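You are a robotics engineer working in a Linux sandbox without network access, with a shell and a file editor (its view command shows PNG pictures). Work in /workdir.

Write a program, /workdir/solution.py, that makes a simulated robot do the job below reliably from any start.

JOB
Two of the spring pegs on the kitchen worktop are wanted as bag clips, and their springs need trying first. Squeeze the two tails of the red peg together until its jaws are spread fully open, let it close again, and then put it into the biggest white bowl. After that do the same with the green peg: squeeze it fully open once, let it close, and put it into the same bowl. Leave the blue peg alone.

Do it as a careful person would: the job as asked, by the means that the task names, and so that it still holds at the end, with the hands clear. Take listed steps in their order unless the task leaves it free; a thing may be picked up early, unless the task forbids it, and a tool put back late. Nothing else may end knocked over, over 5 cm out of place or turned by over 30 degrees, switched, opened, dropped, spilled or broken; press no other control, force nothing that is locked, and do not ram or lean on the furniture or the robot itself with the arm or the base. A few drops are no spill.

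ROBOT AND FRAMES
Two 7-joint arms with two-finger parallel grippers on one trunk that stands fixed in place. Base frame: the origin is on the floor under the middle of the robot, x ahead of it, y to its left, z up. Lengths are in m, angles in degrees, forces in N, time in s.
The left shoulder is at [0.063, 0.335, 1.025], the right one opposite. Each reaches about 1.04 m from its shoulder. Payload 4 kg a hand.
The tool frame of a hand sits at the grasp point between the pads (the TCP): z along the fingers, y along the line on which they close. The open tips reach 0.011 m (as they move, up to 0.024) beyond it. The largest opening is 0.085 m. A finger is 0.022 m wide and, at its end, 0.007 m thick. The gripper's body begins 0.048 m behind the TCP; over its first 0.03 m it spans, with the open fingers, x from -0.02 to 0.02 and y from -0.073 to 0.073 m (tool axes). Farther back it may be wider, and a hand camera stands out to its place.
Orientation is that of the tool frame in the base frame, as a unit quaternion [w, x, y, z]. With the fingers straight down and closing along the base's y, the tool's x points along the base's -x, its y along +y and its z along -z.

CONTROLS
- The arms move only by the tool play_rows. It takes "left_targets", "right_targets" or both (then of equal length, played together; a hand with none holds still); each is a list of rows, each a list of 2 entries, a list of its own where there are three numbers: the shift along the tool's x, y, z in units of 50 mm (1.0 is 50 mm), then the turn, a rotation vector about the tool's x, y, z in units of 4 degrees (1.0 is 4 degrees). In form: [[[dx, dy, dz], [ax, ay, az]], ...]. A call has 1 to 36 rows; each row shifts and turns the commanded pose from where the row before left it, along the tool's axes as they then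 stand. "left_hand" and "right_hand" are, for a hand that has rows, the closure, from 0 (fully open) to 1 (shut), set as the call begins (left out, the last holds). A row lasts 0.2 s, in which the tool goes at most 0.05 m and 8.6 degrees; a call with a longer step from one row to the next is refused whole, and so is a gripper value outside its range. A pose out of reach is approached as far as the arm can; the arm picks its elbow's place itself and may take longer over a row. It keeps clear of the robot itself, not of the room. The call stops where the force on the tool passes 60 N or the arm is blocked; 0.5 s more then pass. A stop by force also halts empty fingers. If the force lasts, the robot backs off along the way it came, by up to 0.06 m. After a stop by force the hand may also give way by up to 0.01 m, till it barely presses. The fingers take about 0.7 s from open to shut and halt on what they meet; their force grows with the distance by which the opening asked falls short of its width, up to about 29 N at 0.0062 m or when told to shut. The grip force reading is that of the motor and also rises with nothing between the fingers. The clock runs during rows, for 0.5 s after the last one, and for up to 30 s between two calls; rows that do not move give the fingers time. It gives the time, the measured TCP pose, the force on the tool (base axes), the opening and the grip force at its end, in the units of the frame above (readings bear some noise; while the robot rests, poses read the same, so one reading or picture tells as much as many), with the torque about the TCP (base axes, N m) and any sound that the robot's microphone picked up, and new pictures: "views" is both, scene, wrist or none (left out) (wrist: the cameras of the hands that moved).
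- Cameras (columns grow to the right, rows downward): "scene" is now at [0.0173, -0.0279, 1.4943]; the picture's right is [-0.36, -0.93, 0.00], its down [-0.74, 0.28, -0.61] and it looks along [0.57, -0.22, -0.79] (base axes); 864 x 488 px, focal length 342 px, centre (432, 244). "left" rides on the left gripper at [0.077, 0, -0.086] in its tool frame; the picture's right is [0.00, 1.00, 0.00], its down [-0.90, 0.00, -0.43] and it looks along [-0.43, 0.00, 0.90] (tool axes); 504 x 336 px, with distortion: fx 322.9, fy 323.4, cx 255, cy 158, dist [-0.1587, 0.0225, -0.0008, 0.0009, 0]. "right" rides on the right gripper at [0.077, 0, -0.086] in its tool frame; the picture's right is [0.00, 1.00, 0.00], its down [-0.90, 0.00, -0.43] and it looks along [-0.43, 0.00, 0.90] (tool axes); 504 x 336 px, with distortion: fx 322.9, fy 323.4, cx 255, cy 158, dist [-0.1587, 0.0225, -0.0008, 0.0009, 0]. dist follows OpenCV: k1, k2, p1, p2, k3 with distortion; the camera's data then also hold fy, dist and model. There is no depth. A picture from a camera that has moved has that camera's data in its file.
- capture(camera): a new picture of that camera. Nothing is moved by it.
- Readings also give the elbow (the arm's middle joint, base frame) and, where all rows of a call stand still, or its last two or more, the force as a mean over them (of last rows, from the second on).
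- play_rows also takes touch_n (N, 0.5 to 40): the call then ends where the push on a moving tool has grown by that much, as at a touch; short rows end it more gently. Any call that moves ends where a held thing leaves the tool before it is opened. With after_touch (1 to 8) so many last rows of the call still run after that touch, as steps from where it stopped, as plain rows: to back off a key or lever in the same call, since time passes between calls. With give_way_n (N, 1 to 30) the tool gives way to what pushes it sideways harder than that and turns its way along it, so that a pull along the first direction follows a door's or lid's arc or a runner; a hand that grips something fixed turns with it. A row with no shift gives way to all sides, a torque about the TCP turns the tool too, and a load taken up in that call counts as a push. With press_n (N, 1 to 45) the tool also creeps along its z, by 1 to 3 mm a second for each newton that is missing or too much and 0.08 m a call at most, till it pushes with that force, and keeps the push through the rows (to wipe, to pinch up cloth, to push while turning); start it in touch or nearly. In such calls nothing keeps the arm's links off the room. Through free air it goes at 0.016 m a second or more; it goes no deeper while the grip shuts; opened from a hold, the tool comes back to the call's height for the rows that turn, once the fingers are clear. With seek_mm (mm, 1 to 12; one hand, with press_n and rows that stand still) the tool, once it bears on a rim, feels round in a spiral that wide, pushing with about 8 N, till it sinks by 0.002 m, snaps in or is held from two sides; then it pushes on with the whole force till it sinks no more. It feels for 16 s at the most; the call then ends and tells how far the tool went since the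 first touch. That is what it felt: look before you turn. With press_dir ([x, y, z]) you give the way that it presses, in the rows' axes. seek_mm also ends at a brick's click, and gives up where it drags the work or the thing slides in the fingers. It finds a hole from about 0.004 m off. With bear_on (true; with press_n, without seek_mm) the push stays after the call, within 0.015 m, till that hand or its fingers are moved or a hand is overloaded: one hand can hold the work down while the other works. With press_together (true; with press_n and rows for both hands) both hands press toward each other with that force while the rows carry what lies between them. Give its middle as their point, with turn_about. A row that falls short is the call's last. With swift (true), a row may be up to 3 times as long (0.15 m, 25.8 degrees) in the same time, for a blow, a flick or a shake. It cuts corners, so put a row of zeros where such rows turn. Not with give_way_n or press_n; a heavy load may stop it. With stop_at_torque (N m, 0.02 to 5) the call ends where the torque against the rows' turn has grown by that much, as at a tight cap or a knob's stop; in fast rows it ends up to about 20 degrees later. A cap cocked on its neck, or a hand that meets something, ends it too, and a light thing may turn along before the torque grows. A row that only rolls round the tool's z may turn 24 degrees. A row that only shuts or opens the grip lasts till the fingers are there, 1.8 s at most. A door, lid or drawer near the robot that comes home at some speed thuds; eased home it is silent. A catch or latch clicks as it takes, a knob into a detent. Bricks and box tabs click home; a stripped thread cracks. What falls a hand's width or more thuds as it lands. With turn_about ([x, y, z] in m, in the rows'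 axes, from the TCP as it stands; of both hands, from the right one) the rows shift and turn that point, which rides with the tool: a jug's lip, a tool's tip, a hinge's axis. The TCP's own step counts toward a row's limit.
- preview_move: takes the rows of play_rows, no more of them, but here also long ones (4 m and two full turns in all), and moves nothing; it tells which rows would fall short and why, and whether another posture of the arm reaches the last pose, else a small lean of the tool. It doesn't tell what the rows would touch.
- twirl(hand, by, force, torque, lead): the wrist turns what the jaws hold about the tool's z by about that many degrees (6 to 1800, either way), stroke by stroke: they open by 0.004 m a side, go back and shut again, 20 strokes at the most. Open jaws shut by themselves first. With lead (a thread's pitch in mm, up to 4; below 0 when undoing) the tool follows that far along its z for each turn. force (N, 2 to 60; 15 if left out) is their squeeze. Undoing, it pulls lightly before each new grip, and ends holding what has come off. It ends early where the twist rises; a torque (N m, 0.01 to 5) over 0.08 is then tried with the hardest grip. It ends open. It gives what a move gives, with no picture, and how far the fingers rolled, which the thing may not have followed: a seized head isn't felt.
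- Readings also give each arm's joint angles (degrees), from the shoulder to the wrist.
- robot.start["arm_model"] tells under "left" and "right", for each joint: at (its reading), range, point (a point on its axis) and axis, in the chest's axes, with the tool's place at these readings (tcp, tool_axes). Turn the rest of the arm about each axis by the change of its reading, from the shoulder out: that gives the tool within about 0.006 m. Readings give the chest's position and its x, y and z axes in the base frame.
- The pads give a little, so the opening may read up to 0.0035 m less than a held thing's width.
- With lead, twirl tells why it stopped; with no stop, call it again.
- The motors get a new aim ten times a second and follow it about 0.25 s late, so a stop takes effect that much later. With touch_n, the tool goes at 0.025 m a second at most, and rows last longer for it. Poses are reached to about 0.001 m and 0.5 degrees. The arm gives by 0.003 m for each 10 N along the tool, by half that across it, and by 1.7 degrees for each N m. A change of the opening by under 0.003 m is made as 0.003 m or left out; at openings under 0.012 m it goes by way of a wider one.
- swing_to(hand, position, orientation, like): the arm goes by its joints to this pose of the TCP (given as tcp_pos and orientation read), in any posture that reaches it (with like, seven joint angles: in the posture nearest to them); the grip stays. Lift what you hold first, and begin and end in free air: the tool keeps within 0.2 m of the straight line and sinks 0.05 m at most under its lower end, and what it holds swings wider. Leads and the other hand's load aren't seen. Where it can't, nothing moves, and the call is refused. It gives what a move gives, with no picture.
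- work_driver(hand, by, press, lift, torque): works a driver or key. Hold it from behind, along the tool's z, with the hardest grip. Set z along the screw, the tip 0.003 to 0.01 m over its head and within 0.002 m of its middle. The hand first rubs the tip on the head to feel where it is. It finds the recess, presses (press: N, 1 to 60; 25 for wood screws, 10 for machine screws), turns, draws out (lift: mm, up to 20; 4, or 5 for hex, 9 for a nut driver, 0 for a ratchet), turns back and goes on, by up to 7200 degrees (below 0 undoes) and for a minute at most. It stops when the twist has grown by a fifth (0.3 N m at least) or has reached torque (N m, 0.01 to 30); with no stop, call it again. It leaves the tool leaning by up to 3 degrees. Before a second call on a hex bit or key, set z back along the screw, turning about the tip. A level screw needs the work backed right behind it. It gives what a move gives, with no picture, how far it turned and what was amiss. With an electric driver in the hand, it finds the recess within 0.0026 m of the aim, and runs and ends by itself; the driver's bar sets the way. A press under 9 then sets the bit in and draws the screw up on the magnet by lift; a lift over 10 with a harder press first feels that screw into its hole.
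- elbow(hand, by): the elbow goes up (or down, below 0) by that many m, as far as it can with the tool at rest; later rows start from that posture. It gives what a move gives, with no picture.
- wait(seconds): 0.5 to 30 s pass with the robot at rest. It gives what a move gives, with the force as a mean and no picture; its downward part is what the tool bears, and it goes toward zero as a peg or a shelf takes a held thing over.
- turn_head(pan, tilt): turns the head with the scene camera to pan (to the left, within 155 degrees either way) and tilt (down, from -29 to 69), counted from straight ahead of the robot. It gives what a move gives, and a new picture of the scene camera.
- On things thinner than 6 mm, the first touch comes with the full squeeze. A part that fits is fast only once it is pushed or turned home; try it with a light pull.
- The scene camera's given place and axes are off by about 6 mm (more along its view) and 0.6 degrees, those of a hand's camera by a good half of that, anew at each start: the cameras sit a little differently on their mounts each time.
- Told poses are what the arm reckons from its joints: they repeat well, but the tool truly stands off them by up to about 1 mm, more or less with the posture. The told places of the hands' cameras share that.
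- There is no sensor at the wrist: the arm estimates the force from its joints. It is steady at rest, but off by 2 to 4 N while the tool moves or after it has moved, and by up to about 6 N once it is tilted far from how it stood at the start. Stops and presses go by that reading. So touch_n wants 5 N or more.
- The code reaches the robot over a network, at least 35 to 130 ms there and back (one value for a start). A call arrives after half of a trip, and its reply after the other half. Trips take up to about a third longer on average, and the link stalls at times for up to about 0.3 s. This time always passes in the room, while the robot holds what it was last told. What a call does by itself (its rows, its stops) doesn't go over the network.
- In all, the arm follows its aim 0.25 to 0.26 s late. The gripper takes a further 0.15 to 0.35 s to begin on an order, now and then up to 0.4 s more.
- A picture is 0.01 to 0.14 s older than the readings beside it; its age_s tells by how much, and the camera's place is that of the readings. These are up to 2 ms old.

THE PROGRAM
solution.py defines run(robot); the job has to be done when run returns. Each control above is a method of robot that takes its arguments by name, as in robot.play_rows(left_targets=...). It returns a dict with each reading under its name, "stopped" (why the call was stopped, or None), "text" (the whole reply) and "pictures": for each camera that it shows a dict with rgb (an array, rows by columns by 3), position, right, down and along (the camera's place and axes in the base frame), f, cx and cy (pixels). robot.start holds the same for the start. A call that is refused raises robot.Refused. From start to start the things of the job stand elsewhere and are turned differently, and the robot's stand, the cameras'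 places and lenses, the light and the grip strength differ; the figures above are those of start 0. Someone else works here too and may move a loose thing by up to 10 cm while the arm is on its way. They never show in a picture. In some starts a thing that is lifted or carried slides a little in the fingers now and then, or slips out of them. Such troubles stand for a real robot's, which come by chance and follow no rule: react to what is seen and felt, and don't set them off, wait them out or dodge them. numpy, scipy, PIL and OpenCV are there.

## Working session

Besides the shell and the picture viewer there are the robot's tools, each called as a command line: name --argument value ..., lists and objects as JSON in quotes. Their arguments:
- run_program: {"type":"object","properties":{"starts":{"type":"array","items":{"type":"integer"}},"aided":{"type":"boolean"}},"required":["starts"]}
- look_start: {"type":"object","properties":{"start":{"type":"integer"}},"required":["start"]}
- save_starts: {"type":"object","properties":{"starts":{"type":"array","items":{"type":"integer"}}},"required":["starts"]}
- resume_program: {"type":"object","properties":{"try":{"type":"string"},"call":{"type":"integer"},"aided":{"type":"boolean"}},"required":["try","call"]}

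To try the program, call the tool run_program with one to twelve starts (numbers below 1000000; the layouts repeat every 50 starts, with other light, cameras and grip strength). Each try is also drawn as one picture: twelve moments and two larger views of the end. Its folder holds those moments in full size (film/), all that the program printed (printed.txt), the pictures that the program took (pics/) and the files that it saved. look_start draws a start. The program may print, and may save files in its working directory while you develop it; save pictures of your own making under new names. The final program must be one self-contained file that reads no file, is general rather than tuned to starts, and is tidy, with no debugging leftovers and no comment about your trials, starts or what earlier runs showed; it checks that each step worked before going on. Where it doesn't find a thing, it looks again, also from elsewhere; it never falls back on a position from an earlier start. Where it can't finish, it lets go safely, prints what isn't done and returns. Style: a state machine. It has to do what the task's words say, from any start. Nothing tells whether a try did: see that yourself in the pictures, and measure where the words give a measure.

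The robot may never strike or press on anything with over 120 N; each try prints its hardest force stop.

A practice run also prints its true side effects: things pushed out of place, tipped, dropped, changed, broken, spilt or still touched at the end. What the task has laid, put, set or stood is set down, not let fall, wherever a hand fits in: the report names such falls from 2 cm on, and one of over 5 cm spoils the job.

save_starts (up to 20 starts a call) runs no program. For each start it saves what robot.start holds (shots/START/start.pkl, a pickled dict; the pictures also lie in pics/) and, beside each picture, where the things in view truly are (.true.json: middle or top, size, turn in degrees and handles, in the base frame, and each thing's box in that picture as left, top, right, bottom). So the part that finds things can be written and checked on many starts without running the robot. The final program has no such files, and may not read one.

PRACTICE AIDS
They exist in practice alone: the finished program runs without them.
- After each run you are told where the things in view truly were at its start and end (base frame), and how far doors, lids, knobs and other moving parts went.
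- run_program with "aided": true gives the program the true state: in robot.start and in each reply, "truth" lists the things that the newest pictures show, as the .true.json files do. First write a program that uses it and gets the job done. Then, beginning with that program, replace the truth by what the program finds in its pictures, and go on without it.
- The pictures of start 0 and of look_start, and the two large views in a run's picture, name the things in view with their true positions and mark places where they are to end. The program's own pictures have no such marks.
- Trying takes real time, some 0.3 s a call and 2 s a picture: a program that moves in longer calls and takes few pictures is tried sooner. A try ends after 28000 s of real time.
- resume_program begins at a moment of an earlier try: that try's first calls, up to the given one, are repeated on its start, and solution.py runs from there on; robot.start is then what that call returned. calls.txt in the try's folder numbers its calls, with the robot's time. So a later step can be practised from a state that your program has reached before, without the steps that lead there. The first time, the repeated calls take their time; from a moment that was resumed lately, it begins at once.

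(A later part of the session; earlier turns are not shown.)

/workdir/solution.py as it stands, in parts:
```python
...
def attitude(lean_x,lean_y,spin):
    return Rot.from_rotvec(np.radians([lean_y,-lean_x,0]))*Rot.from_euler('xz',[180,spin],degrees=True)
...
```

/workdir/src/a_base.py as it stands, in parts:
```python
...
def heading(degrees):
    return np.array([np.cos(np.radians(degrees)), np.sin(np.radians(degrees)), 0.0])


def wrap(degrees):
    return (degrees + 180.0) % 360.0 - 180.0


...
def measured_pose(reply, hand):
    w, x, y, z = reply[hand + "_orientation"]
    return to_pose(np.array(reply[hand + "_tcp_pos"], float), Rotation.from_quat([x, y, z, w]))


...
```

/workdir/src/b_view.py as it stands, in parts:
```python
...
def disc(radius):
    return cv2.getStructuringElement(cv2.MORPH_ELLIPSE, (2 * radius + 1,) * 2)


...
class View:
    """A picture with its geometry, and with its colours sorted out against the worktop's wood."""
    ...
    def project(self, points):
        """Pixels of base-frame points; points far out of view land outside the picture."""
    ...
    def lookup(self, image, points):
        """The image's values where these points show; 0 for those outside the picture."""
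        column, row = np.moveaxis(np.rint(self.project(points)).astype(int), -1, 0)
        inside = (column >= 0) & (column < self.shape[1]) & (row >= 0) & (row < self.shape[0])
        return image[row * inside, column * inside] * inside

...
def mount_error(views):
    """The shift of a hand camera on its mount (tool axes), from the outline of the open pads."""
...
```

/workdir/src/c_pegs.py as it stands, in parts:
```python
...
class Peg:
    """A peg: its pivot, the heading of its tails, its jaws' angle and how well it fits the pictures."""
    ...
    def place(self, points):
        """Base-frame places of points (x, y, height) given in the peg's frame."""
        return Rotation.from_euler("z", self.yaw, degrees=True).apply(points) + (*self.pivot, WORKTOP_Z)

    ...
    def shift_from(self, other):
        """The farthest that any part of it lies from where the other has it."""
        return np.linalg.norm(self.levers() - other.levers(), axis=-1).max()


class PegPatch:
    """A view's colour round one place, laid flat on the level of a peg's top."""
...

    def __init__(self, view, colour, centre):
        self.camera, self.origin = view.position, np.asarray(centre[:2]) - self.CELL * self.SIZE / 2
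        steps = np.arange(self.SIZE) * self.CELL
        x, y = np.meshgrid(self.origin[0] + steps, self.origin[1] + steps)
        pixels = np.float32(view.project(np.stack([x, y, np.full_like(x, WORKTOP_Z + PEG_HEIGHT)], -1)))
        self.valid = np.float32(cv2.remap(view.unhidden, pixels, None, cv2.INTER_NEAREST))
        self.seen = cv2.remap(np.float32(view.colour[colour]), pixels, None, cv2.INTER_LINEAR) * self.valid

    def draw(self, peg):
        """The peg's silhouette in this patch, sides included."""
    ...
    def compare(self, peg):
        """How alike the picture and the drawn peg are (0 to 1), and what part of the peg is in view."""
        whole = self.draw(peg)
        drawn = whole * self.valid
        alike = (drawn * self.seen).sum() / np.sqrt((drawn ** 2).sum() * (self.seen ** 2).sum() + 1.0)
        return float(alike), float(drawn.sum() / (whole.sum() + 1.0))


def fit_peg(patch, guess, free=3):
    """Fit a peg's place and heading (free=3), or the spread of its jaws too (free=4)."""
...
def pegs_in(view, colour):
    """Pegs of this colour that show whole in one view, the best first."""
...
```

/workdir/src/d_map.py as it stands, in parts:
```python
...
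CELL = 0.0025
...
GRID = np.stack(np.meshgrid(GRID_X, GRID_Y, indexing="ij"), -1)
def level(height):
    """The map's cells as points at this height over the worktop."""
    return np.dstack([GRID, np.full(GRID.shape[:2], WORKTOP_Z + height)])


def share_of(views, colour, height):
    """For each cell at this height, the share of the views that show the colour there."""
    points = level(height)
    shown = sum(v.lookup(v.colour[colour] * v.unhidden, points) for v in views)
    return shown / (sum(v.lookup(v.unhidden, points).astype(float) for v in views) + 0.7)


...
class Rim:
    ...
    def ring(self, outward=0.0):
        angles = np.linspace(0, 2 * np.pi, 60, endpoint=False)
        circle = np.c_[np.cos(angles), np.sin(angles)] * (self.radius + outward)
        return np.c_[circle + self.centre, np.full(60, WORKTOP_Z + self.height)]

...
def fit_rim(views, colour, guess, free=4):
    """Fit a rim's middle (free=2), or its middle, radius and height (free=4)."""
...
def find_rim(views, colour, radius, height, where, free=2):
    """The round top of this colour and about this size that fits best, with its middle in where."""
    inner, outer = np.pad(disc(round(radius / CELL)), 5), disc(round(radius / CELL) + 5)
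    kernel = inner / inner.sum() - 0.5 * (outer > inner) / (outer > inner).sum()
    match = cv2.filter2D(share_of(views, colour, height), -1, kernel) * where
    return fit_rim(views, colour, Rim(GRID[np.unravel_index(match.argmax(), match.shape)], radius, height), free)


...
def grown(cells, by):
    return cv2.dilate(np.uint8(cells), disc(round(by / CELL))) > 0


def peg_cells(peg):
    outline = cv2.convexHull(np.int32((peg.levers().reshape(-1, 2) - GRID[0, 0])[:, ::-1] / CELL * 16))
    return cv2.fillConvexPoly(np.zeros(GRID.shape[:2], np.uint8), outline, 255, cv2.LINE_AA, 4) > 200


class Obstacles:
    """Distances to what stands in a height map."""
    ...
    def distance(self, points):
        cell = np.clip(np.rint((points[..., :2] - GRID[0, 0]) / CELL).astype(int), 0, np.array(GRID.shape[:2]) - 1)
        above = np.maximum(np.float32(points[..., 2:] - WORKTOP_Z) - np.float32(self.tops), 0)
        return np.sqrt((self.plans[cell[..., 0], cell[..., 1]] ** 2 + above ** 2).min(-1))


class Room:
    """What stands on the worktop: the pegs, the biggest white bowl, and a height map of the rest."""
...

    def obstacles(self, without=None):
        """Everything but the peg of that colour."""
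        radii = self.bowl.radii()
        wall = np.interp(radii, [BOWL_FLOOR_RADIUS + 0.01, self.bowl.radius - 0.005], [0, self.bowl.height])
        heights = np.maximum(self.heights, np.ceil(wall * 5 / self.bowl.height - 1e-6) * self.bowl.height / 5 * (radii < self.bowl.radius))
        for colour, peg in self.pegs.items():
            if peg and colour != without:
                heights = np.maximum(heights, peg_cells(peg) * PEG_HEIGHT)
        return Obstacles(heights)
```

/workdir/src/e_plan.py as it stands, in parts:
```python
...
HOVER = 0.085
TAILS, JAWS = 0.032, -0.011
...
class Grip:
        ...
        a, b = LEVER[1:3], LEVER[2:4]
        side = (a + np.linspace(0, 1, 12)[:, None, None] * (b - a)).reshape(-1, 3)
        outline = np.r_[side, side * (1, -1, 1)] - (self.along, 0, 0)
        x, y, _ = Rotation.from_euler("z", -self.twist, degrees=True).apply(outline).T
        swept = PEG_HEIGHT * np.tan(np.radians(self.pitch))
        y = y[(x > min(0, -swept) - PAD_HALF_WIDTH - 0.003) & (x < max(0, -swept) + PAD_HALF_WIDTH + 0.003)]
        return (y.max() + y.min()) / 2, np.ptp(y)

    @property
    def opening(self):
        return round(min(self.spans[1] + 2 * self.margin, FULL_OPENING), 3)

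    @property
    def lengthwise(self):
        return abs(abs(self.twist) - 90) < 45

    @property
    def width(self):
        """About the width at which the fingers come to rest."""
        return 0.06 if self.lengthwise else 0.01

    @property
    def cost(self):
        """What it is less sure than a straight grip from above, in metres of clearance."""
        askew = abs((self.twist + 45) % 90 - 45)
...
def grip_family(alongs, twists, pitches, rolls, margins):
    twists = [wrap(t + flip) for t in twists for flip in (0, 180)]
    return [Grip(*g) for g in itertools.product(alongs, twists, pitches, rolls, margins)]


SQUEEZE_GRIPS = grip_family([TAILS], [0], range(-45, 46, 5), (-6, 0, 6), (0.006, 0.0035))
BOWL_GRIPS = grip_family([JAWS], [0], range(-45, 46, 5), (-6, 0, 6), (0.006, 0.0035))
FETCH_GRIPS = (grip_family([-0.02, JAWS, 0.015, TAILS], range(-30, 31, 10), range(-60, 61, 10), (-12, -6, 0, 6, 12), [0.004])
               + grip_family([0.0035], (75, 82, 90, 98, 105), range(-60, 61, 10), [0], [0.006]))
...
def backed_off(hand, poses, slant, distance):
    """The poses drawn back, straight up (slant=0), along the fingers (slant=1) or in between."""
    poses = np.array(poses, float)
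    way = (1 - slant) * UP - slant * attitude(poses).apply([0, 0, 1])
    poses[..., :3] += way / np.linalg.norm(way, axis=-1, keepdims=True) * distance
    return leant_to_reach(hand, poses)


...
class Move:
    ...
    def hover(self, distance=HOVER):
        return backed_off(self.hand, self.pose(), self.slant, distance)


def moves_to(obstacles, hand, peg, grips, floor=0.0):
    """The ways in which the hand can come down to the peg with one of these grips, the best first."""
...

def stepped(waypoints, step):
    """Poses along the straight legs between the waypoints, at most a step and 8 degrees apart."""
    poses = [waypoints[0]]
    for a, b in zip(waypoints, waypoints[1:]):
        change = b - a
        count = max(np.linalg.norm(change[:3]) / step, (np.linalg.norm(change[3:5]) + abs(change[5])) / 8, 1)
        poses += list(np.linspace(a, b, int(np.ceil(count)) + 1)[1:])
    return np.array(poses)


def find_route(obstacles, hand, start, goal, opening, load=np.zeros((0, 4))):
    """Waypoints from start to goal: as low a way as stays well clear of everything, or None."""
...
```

```bash
cd /workdir && python3 - <<'E'
s=open('src/c_pegs.py').read()
s=s.replace('''    def __init__(self, view, colour, centre):
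''','''    def __init__(self, view, colour, centre, in_sight=None):
''')
s=s.replace('''        pixels = np.float32(view.project(np.stack([x, y, np.full_like(x, WORKTOP_Z + PEG_HEIGHT)], -1)))
        self.valid = np.float32(cv2.remap(view.unhidden, pixels, None, cv2.INTER_NEAREST))
''','''        points = np.stack([x, y, np.full_like(x, WORKTOP_Z + PEG_HEIGHT)], -1)
        pixels = np.float32(view.project(points))
        self.valid = np.float32(cv2.remap(view.unhidden, pixels, None, cv2.INTER_NEAREST))
        if in_sight is not None:
            self.valid *= in_sight[cell_of(points)]
''')
open('src/c_pegs.py','w').write(s)

s=open('src/d_map.py').read()
s=s.replace('''def share_of''','''def cell_of(points):
    """The index of the map's cell under each point."""
    cell = np.clip(np.rint((points[..., :2] - GRID[0, 0]) / CELL).astype(int), 0, np.array(GRID.shape[:2]) - 1)
    return cell[..., 0], cell[..., 1]


def share_of''')
s=s.replace('''        cell = np.clip(np.rint((points[..., :2] - GRID[0, 0]) / CELL).astype(int), 0, np.array(GRID.shape[:2]) - 1)
        above =''','''        above =''').replace('self.plans[cell[..., 0], cell[..., 1]]','self.plans[cell_of(points)]')
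a=s.index('    def obstacles(self')
s=s[:a]+'''    def height_map(self, pegs=()):
        """The heights of the bowl (hollow, in five steps), these pegs and all the rest."""
        radii = self.bowl.radii()
        wall = np.ceil(np.interp(radii, [BOWL_FLOOR_RADIUS + 0.015, self.bowl.radius], [0, 5])) / 5
        parts = [self.heights, wall * self.bowl.height * (radii < self.bowl.radius)]
        return np.max(parts + [peg_cells(peg) * PEG_HEIGHT for peg in pegs], 0)

    def obstacles(self, without=None):
        """Everything but the peg of that colour."""
        return Obstacles(self.height_map([peg for colour, peg in self.pegs.items() if peg and colour != without]))

    def in_sight(self, view):
        """The cells that the view shows with nothing but pegs in the way."""
        cells = view.lookup(view.unhidden, level(0)) > 0
        ground = level(0)[cells]
        rays = ground + np.linspace(0.001, 0.95, 60)[:, None, None] * (view.position - ground)
        heights = np.maximum(self.heights, self.bowl.height * (self.bowl.radii() < self.bowl.radius))
        cells[cells] = (WORKTOP_Z + cv2.dilate(heights, disc(2))[cell_of(rays)] < rays[..., 2]).all(0)
        return cells

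    def surprises(self, view, in_sight):
        """The cells that the map has bare and the view shows covered."""
        bare = in_sight & self.worktop
        for peg in filter(None, self.pegs.values()):
            bare &= ~grown(peg_cells(peg), 0.015)
        covered = bare & (view.lookup(view.wood, level(0)) == 0)
        return cv2.morphologyEx(np.uint8(covered), cv2.MORPH_OPEN, disc(3)) > 0

    def in_bowl(self, view, colour):
        """Whether the view shows a peg of this colour on the bottom of the bowl."""
        points = level(0.015)[self.bowl.radii() < 0.6 * self.bowl.radius]
        return view.lookup(view.colour[colour] * view.unhidden, points).sum() * CELL ** 2 > 1.5e-4
'''
open('src/d_map.py','w').write(s)

s=open('src/e_plan.py').read()
s=s.replace('''    @property
    def cost(self):''','''    @property
    def light_hold(self):
        """The opening that holds a peg by its tails and leaves it mostly shut; None for a firm grip."""
        if self.along > 0 and not self.lengthwise:
            return 2 * np.interp(self.along + 0.01, *LEVER[1:4, :2].T) - 0.005
        return None

    @property
    def cost(self):''')
s=s.replace('''def stepped(''','''def set_downs(obstacles, hand, grips, middle, floor=0.0):
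    """The ways to lay a peg that is held in one of these grips with its middle there, the best first."""
    pegs = [Peg(middle - 0.0035 * heading(yaw)[:2], yaw) for yaw in range(-180, 180, 20)]
    moves = [move for peg in pegs for move in moves_to(obstacles, hand, peg, grips, floor) if move.clearance > 0.003]
    return sorted(moves, key=lambda move: -move.worth)


def stepped(''')
open('src/e_plan.py','w').write(s)
E
cat > src/f_arm.py <<'E'


# -------------------------------------------------------------------------------------- motion

# Poses of the left hand, well above everything that stands on the worktop.
PARK = (0.36, 0.44, 1.2, 10, 0, 0)
PARK_POSTURE = [-20, 0, 0, 80, 0, 90, 20]
LOOKOUTS = [(0.48, 0.36, 1.2, 52, -8, -8), (0.48, 0.22, 1.2, 36, -5, -10), (0.48, 0.08, 1.2, 54, -8, -10),
            (0.62, 0.10, 1.2, 33, -10, -20), (0.74, 0.02, 1.2, 46, -15, -20), (0.80, 0.17, 1.2, 50, -8, -10),
            (0.72, 0.30, 1.2, 38, -8, -10)]
LOOKOUT_SHIFTS = [(0, 0, 0, 0, 0, 0), (-0.04, 0.05, 0, -4, 4, 8), (-0.03, -0.05, 0, 0, -4, -10)]


class Trouble(Exception):
    """A step did not go as planned."""


def rows_along(poses):
    turns = attitude(poses)
    shifts = turns[:-1].inv().apply(np.diff(poses[:, :3], axis=0)) / 0.05
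    twists = (turns[:-1].inv() * turns[1:]).as_rotvec(degrees=True) / 4
    return np.stack([shifts, twists], 1).tolist()


class Arm:
    def __init__(self, robot, hand):
        self.robot, self.hand, self.reply = robot, hand, robot.start
        self.mount_error = None

    @property
    def pose(self):
        return measured_pose(self.reply, self.hand)

    @property
    def width(self):
        return self.reply[self.hand + "_width"]

    def own(self, pose):
        """This arm's counterpart of a pose of the left one."""
        side = SIDE[self.hand]
        return np.array(pose, float) * (1, side, 1, 1, side, side)

    def parked(self):
        return np.linalg.norm(self.pose[:3] - self.own(PARK)[:3]) < 0.02

    def swing_to_park(self):
        x, y, z, w = attitude(self.own(PARK)).as_quat().tolist()
        self.reply = self.robot.swing_to(hand=self.hand, position=self.own(PARK)[:3].tolist(),
                                         orientation=[w, x, y, z], like=PARK_POSTURE)

    def play(self, rows, opening=None, **options):
        """Play rows, in as many calls as it takes. Gives the reason if they were stopped."""
        if opening is not None:
            options[self.hand + "_hand"] = 1 - opening / FULL_OPENING
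        for first in range(0, len(rows), 36):
            self.reply = self.robot.play_rows(**{self.hand + "_targets": rows[first:first + 36]}, **options)
            if self.reply["stopped"]:
                break
        return self.reply["stopped"]

    def can_follow(self, waypoints):
        rows = rows_along(stepped([self.pose, *waypoints], 0.05))
        if len(rows) > 36:
            rows = rows_along(stepped([self.pose, *waypoints], 0.15, 24))
        return self.hand + " hand would fall short" not in self.robot.preview_move(**{self.hand + "_targets": rows})

    def go(self, waypoints, step=0.025, **options):
        stopped = self.play(rows_along(stepped([self.pose, *waypoints], step)), **options)
        if stopped:
            raise Trouble(f"the {self.hand} arm was stopped: {stopped}")
        if np.linalg.norm(self.pose[:3] - waypoints[-1][:3]) > 0.006:
            raise Trouble(f"the {self.hand} arm fell short")

    def feel(self, goal, force, step):
        """Go slowly toward the goal, as far as a touch. Gives the distance that is left."""
        self.play(rows_along(stepped([self.pose, goal], step)), touch_n=force)
        return np.linalg.norm(self.pose[:3] - goal[:3])

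    def grip(self, opening):
        self.play([[[0, 0, 0], [0, 0, 0]]], opening)

    def picture(self):
        """The reply of a moment at rest, with a picture from the hand's camera."""
        self.play([[[0, 0, 0], [0, 0, 0]]], views="wrist")
        return self.reply

    def view(self):
        return View(self.picture(), self.hand, self.mount_error)

    def tour(self, shift):
        """Views from the lookouts, starting and ending at the parking place."""
        replies = []
        for lookout in LOOKOUTS:
            self.go([self.own(np.add(lookout, shift))], step=0.04, opening=FULL_OPENING, views="wrist")
            replies.append(self.reply)
        self.go([self.own(PARK)], step=0.04)
        if self.mount_error is None:
            self.mount_error = mount_error([View(reply, self.hand) for reply in replies])
        return [View(reply, self.hand, self.mount_error) for reply in replies]
E
python3 - <<'E'
s=open('/workdir/src/e_plan.py').read()
s=s.replace('''def stepped(waypoints, step):
    """Poses along the straight legs between the waypoints, at most a step and 8 degrees apart."""''','''def stepped(waypoints, step, turn=8):
    """Poses along the straight legs between the waypoints, at most a step and a turn apart."""''').replace("abs(change[5])) / 8, 1)","abs(change[5])) / turn, 1)")
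open('/workdir/src/e_plan.py','w').write(s)
E
cat > src/g_job.py <<'E'


# ------------------------------------------------------------------------------------- the job

ORDER = ("red", "green")
ROOMY = 0.007
MOST_STEPS, MOST_TROUBLES = 120, 12


class Job:
    """The state machine. Each state does one step, checks it and returns the next state."""

    def __init__(self, robot):
        self.robot = robot
        self.arms = {hand: Arm(robot, hand) for hand in SIDE}
        self.room = None
        self.squeezed, self.delivered = set(), set()
        self.move = None            # the way down to the peg in hand or about to be taken
        self.next_step = None       # the state that this move is for
        self.holding = False
        self.failed = []            # moves that did not work
        self.just_surveyed = False
        self.vain_surveys = 0

    @property
    def colour(self):
        """The peg whose turn it is."""
        return next((colour for colour in ORDER if colour not in self.delivered), None)

    @property
    def arm(self):
        return self.arms[self.move.hand]

    def run(self):
        state, troubles = self.get_ready, 0
        for _ in range(MOST_STEPS):
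            try:
                DEBUG(self, state.__name__)
                state = state()
            except (Trouble, self.robot.Refused) as trouble:
                print("Trouble:", trouble)
                troubles += 1
                state = self.recover if troubles < MOST_TROUBLES else None
            if state is None:
                break
        self.wind_up()

    # States

    def get_ready(self):
        for arm in self.arms.values():
            arm.swing_to_park()
        return self.survey

    def survey(self):
        """Map the worktop; if something is missing, do so again from other places."""
        self.park()
        shift = LOOKOUT_SHIFTS[self.vain_surveys % len(LOOKOUT_SHIFTS)]
        views = [view for arm in self.arms.values() for view in arm.tour(shift)]
        room = Room(views)
        DEBUG(self, "room", room, views)
        if room.complete:
            self.room, self.just_surveyed = room, True
            in_bowl = {c for c in ORDER if sum(room.in_bowl(view, c) for view in views) >= 2}
            self.delivered = in_bowl & self.squeezed
            for colour in self.delivered:
                room.pegs[colour] = None
            if self.colour is None or room.pegs[self.colour]:
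                self.vain_surveys = 0
                return self.choose
        self.vain_surveys += 1
        return self.survey if self.vain_surveys <= len(LOOKOUT_SHIFTS) else None

    def choose(self):
        """Plan the peg's next step where it lies or, if there is no room for that, its move to a free place."""
        if self.colour is None:
            return None
        peg, obstacles = self.room.pegs[self.colour], self.room.obstacles(self.colour)
        if peg is None:
            return self.survey
        if self.colour in self.squeezed:
            options = [(move, self.put_in_bowl) for move in self.bowl_moves(obstacles, peg)]
        else:
            options = [(move, self.squeeze) for move in self.squeeze_moves(obstacles, peg)]
        options = [(move, step) for move, step in options if self.untried(move)]
        roomy = [(move, step) for move, step in options if move.clearance >= ROOMY]
        if not roomy:
            fetches = [move for hand in SIDE for move in moves_to(obstacles, hand, peg, FETCH_GRIPS)]
            options += [(replace(move, worth=move.worth - 0.002 - 0.004 * bool(move.grip.light_hold)), self.put_aside)
                        for move in fetches if self.untried(move)]
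        options = [(move, step) for move, step in roomy or options if move.clearance > -0.002]
        if not options:
            raise Trouble(f"no way to get at the {self.colour} peg")
        self.move, self.next_step = max(options, key=lambda option: option[0].worth)
        DEBUG(self, "move", self.move, self.next_step.__name__)
        return self.approach

    def approach(self):
        """Go to just short of the peg and look at it closely."""
        self.park(but=self.arm)
        self.travel(self.arm, self.move.hover(), self.move.grip.opening)
        if not self.look():
            return self.survey
        peg = self.room.pegs[self.colour]
        if peg.shift_from(self.move.peg) > 0.006:
            return self.choose
        self.move.peg = peg
        return self.squeeze if self.next_step == self.squeeze else self.pick_up

    def squeeze(self):
        """Squeeze the tails together, see that the jaws are wide open, let go and see that they are shut."""
        self.reach_down()
        self.arm.grip(0.0)
        width = self.arm.width
        patch = PegPatch(self.arm.view(), self.colour, self.move.peg.pivot)
        opened = fit_peg(patch, replace(self.move.peg, spread=FULL_SPREAD * 0.7), free=4)
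        DEBUG(self, "squeezed", width, opened, patch)
        self.arm.grip(self.move.grip.opening)
        self.arm.go([self.move.hover()], step=0.01)
        self.room.pegs[self.colour] = replace(opened, spread=0.0)
        if not 0.004 < width < 0.013:
            self.failed.append(self.move)
            raise Trouble(f"the {self.colour} peg did not open fully")
        self.squeezed.add(self.colour)
        return self.choose if self.look() else self.survey

    def pick_up(self):
        self.reach_down()
        grip = self.move.grip
        self.arm.grip(grip.light_hold or max(grip.width - 0.012, 0.0))
        DEBUG(self, "gripped", self.arm.width)
        self.holding = True
        self.check_hold()
        self.arm.go([self.move.hover()], step=0.01)
        self.check_hold()
        self.room.pegs[self.colour] = None
        return self.next_step

    def put_in_bowl(self):
        grip = self.move.grip
        grips = [replace(grip, pitch=grip.pitch + tilt, roll=0, margin=0.008) for tilt in range(-15, 16, 5)]
        moves = set_downs(self.room.obstacles(), self.move.hand, grips, self.room.bowl.centre, BOWL_FLOOR_HEIGHT)
        if not moves:
            return self.put_aside
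        move = max(moves, key=lambda m: m.worth - 2e-4 * abs(m.grip.pitch - grip.pitch))
        DEBUG(self, "move", move, "down")
        bowl = self.room.bowl
        self.carry(move.hover(0.11))
        if not self.look():
            raise Trouble("the bowl is not where it was")
        shift = self.room.bowl.centre - bowl.centre
        if np.linalg.norm(shift) > 0.006:
            return self.put_in_bowl
        move.peg.pivot += shift
        self.lay_down(move, 0.11)
        if not self.room.in_bowl(self.arm.view(), self.colour):
            return self.survey
        self.delivered.add(self.colour)
        return self.choose

    def put_aside(self):
        """Lay the peg on a free place where its next step is easy."""
        move = self.free_place()
        DEBUG(self, "move", move, "aside")
        self.carry(move.hover())
        if not self.look():
            raise Trouble("the free place is taken")
        self.lay_down(move, HOVER)
        self.room.pegs[self.colour] = move.peg
        return self.choose if self.look() else self.survey

    def recover(self):
        """Lay back a peg that is still in the hand, draw the hand away and look at everything anew."""
        if self.room is None:
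            return self.get_ready
        if self.move:
            self.let_go()
        return self.survey

    def wind_up(self):
        for step in (self.let_go, self.park) if self.move else ():
            try:
                step()
            except (Trouble, self.robot.Refused) as trouble:
                print("Trouble:", trouble)
        for colour in ORDER:
            if colour not in self.squeezed:
                print(f"Not done: the {colour} peg has not been squeezed open.")
            if colour not in self.delivered:
                print(f"Not done: the {colour} peg is not in the bowl.")

    # Choosing

    def untried(self, move):
        return not any(m.hand == move.hand and m.peg.shift_from(move.peg) < 0.01 and m.grip.along == move.grip.along
                       and abs(wrap(m.grip.twist - move.grip.twist)) < 15 and abs(m.grip.pitch - move.grip.pitch) < 12
                       for m in self.failed)

    def squeeze_moves(self, obstacles, peg):
        """Ways to squeeze the peg; those that leave its jaws in the camera's view count for more."""
        return [replace(move, worth=move.worth - 0.004 * (move.grip.twist == 0))
                for hand in SIDE for move in moves_to(obstacles, hand, peg, SQUEEZE_GRIPS)]

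    def bowl_moves(self, obstacles, peg):
        """Ways to take the peg by its jaws from which it can be laid nearly level in the bowl."""
        moves = []
        grips = [g for g in BOWL_GRIPS if g.roll == 0 and g.margin == 0.006]
        for hand in SIDE:
            downs = {}
            for down in reversed(set_downs(obstacles, hand, grips, self.room.bowl.centre, BOWL_FLOOR_HEIGHT)):
                downs[down.grip.twist, down.grip.pitch] = down.worth
            for move in moves_to(obstacles, hand, peg, BOWL_GRIPS):
                worths = [downs[key] - 2e-4 * abs(tilt) for tilt in range(-10, 11, 5)
                          if (key := (move.grip.twist, move.grip.pitch + tilt)) in downs]
                if worths:
                    moves.append(replace(move, worth=move.worth + max(worths) - 0.02))
        return moves

    def free_place(self):
        """A way to lay the held peg on an open stretch of worktop near the robot."""
        room, grip = self.room, self.move.grip
        obstacles = room.obstacles()
        free = np.minimum(obstacles.plans[..., 0], ndimage.distance_transform_edt(room.worktop) * CELL)
        tall = obstacles.distance(level(0.05))
        nearness = np.linalg.norm(GRID - room.bowl.centre, axis=-1) + GRID[..., 0]
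        merit = np.where(free > 0.042, np.minimum(free, 0.06) + 0.5 * np.minimum(tall, 0.09) - 0.1 * nearness, -np.inf)
        laid = replace(grip, roll=0, twist=90.0 * round(grip.twist / 90), margin=0.008)
        best, most = None, -np.inf
        for _ in range(6):
            middle = GRID[np.unravel_index(merit.argmax(), merit.shape)]
            if merit.max() == -np.inf:
                break
            merit[np.linalg.norm(GRID - middle, axis=-1) < 0.04] = -np.inf
            downs = {id(move.peg): move for move in reversed(set_downs(obstacles, self.move.hand, [laid], middle))}
            for down in downs.values():
                worth = down.worth
                for grips in (EASY_GRIPS[:len(EASY_GRIPS) // 2], EASY_GRIPS[len(EASY_GRIPS) // 2:]):
                    worth += max((m.worth for hand in SIDE for m in moves_to(obstacles, hand, down.peg, grips)), default=-0.03)
                if worth > most:
                    best, most = down, worth
            if most > 0.045:
                break
        if best is None:
            raise Trouble("no free place for the peg")
        return best

    # Looking

    def look(self):
        """Bring the map up to date from the hand's camera. False if it takes a new survey."""
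        room, view = self.room, self.arm.view()
        agrees = True
        if view.lookup(view.unhidden, room.bowl.ring()).mean() > 0.3:
            bowl = fit_rim([view], "white", room.bowl, free=2)
            if bowl.fit < 0.5:
                bowl = find_rim([view], "white", bowl.radius, bowl.height, room.bowl.radii() < 0.13)
            agrees = bowl.fit > 0.5
            room.bowl = bowl if agrees else room.bowl
        in_sight = room.in_sight(view)
        for colour, peg in room.pegs.items():
            patch = peg and PegPatch(view, colour, peg.pivot, in_sight)
            if peg and patch.compare(peg)[1] > 0.5:
                peg = fit_peg(patch, peg)
                peg = peg if peg.fit > 0.85 else next(iter(pegs_in(view, colour)), None)
                room.pegs[colour] = peg or room.pegs[colour]
                agrees &= peg is not None or colour != self.colour
        surprises = room.surprises(view, in_sight)
        DEBUG(self, "look", view, agrees, surprises, in_sight)
        return agrees and (self.just_surveyed or surprises.sum() * CELL ** 2 < 4e-4)

    # Moving

    def travel(self, arm, goal, opening=None, load=np.zeros((0, 4))):
        """Move the hand to the goal round the obstacles; its opening is set on the way, if one is given."""
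        route = find_route(self.room.obstacles(), arm.hand, arm.pose, goal, round(max(arm.width, opening or 0), 3), load)
        if route is None or not arm.can_follow(route):
            self.failed += [self.move] if self.move else []
            raise Trouble(f"no way there for the {arm.hand} hand")
        DEBUG(self, "route", route)
        arm.go(route, opening=opening)

    def park(self, but=None):
        for arm in self.arms.values():
            if arm is not but and not arm.parked():
                self.travel(arm, arm.own(PARK))

    def reach_down(self):
        goal = self.move.pose()
        self.just_surveyed = False
        self.arm.go([self.move.hover(0.7 * HOVER)], step=0.01)
        left = self.arm.feel(goal, force=8, step=0.004)
        DEBUG(self, "down", left, self.arm.reply["stopped"])
        if left > 0.003:
            self.failed.append(self.move)
            raise Trouble("the fingers met something on the way down")

    def check_hold(self):
        grip = self.move.grip
        if not grip.light_hold and abs(self.arm.width - grip.width) > 0.006:
            raise Trouble(f"the {self.colour} peg is not in the hand")

    def carry(self, goal):
        pose = self.move.pose()
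        peg = self.move.peg.place([(x, 0, PEG_HEIGHT / 2) for x in (-0.022, 0.003, 0.028)])
        load = np.c_[attitude(pose).inv().apply(peg - pose[:3]), np.full(3, 0.009)]
        self.travel(self.arm, goal, load=load)
        self.check_hold()

    def lay_down(self, move, hover):
        self.arm.go([move.hover(0.035)], step=0.01)
        left = self.arm.feel(move.pose(), force=6, step=0.002)
        DEBUG(self, "down", left, self.arm.reply["stopped"])
        self.check_hold()
        self.arm.grip(move.grip.opening)
        self.holding = False
        self.arm.go([move.hover(hover)], step=0.01)

    def let_go(self):
        arm, grip = self.arm, self.move.grip
        if self.holding and (grip.light_hold or arm.width > 0.004):
            self.travel(arm, self.move.hover())
            arm.feel(self.move.pose(), force=6, step=0.003)
        self.holding = False
        if arm.pose[2] < WORKTOP_Z + 0.07:
            arm.grip(max(grip.opening, arm.width))
            arm.go([backed_off(arm.hand, arm.pose, self.move.slant, HOVER)], step=0.01)


def run(robot):
    Job(robot).run()
E
python3 - <<'E'
s=open('/workdir/src/e_plan.py').read()
s=s.replace('''FETCH_GRIPS =''','''EASY_GRIPS = grip_family([TAILS, JAWS], [0], range(-30, 31, 10), [0], [0.006])
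FETCH_GRIPS =''')
open('/workdir/src/e_plan.py','w').write(s)
E
cat > dev/debug.py <<'E'


import pickle as _pickle, time as _time
_n = [0]
def _peg(p): return p and f"({p.pivot[0]:.4f},{p.pivot[1]:.4f}) yaw {p.yaw:.1f} spr {p.spread:.1f} fit {p.fit:.2f}"
def _log(*a):
    with open("log.txt", "a") as f: print(*a, file=f)
def DEBUG(job, what, *a):
    t = max(arm.reply["time"] for arm in job.arms.values())
    if what == "room":
        r = a[0]; _log("  room", r.complete, r.bowl, {c: _peg(p) for c, p in r.pegs.items()})
        _log("  tops", [(x.centre.round(3).tolist(), round(float(x.fit), 2)) for x in list(r.tops[:2]) + r.tops[2]], "mount", [(x.mount_error * 1e3).round(1).tolist() for x in job.arms.values()])
    elif what == "move":
        m = a[0]; g = m.grip
        _log(f"  {a[1]}: {m.hand} a{g.along*1e3:.0f} t{g.twist:.0f} p{g.pitch} r{g.roll} o{g.opening*1e3:.0f} slant{m.slant} cl{m.clearance*1e3:.1f} worth{m.worth*1e3:.1f}", _peg(m.peg), m.pose().round(3).tolist())
    elif what == "squeezed":
        _log(f"  SQ width {a[0]:.4f} force {job.arm.reply[job.arm.hand+'_grip_force']}", _peg(a[1]), "vis %.2f" % a[2].compare(a[1])[1], [round(fit_peg(a[2], replace(a[1], spread=s)).fit, 3) for s in (0, 12, 18, 24, 30)])
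        _n[0] += 1; p = a[2]
        cv2.imwrite(f"sq{_n[0]}.png", np.uint8(np.dstack([(1 - p.valid) * .4, p.draw(a[1]), p.seen]) * 255))
    elif what == "look":
        v, ok, sur, sight = a
        _log(f"  look ok={ok} surprise={sur.sum()*CELL**2*1e4:.1f}cm2 bowl {job.room.bowl.centre.round(4)} {job.room.bowl.fit:.2f}", job.colour, _peg(job.room.pegs.get(job.colour)), "joints", job.arm.reply[job.arm.hand + "_joint angles"])
        if sur.sum() * CELL ** 2 > 1e-4:
            _n[0] += 1; im = v.rgb[..., ::-1].copy()
            for x, y in np.int32(v.project(level(0)[sur])): cv2.circle(im, (int(x), int(y)), 1, (255, 0, 255), -1)
            cv2.imwrite(f"sur{_n[0]}.png", im)
    elif what == "route":
        _log("  route", [np.r_[p[:3].round(2), p[3:].round()].tolist() for p in a[0]])
    elif a:
        _log("  " + what, *a)
    else:
        _log(f"{t:.0f}s {what} {job.colour}")
_print = print
def print(*a, **k):
    if "file" not in k: _log("  !!", *a)
    _print(*a, **k)
E
cat > build.sh <<'E'
#!/bin/sh
# ./build.sh debug|final
cd /workdir
if [ "$1" = final ]; then cat src/*.py | grep -v '^ *DEBUG(' > solution.py; else cat src/*.py dev/debug.py > solution.py; fi
python3 -m py_compile solution.py && wc -l solution.py
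E
chmod +x build.sh && ./build.sh debug
```

```text
1224 solution.py
```

run_program --starts '[0]'

```text
start 0: the program ran to its end; ended at 1670 s after 788 calls; force stops 0; side effects: none; picture: runs/009_start0/film.png
truly, at the start (base frame, m): first peg lever middle [0.674, -0.033, 0.915], turned to -0.0 degrees (shut 0.0, open 24.0); clothes peg middle [0.67, -0.023, 0.915], turned 30.0 degrees; noodle bowl middle [0.623, -0.197, 0.946], turned 123.0 degrees; fifth peg lever middle [0.55, 0.01, 0.915], turned to -0.0 degrees (shut 0.0, open 24.0); clothes peg middle [0.557, 0.018, 0.915], turned -32.0 degrees; clothes peg middle [0.539, -0.036, 0.915], turned 180.0 degrees; fourth peg lever middle [0.541, -0.025, 0.915], turned to -0.0 degrees (shut 0.0, open 24.0); dipping dish middle [0.58, 0.2, 0.927], turned 180.0 degrees; dish sponge middle [0.545, 0.35, 0.925]; dipping sauce bottle middle [0.7, 0.2, 0.994], turned -90.0 degrees; mango cube middle [0.612, -0.413, 0.925], turned -171.0 degrees
truly, at the end (base frame, m): first peg lever middle [0.618, -0.202, 0.919], turned to -0.0 degrees (shut 0.0, open 24.0); clothes peg middle [0.623, -0.193, 0.919], turned -19.0 degrees; noodle bowl middle [0.623, -0.197, 0.946], turned 123.0 degrees; fifth peg lever middle [0.542, 0.062, 0.922], turned to -0.0 degrees (shut 0.0, open 24.0); clothes peg middle [0.545, 0.061, 0.912], turned -20.0 degrees; dish sponge middle [0.545, 0.35, 0.925]; green scouring sponge middle [0.545, 0.53, 0.922]; mango cube middle [0.612, -0.413, 0.925], turned -171.0 degrees; mango cube middle [0.613, -0.448, 0.925], turned -176.0 degrees; mango plate middle [0.63, -0.43, 0.919], turned 171.0 degrees; mango cube middle [0.649, -0.449, 0.925], turned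 180.0 degrees; mango cube middle [0.65, -0.412, 0.925], turned -169.0 degrees; dipping dish middle [0.58, 0.2, 0.927], turned 180.0 degrees; dipping sauce bottle lid middle [0.7, 0.2, 1.073], turned -90.0 degrees
truly, parts that move: first peg lever turns from 0 (shut) to 24 (open) degrees: -0 at the start, -0 to 24 on the way, -0 at the end; fifth peg lever turns from 0 (shut) to 24 (open) degrees: -0 at the start, -0 to -0 on the way, -0 at the end; fourth peg lever turns from 0 (shut) to 24 (open) degrees: -0 at the start, -0 to -0 on the way, -0 at the end; steamer switch slides from 0 (shut) to 2 (open) mm: -0 at the start, -0 to -0 on the way, -0 at the end; blender speed dial turns from 0 (shut) to 120 (open) degrees: 0 at the start, 0 to 0 on the way, 0 at the end; blender drive turns from 0 (shut) to 180 (open) degrees: -0 at the start, -0 to -0 on the way, -0 at the end
Trouble: the free place is taken
Trouble: the free place is taken
Trouble: the free place is taken
Not done: the green peg has not been squeezed open.
Not done: the green peg is not in the bowl.
```

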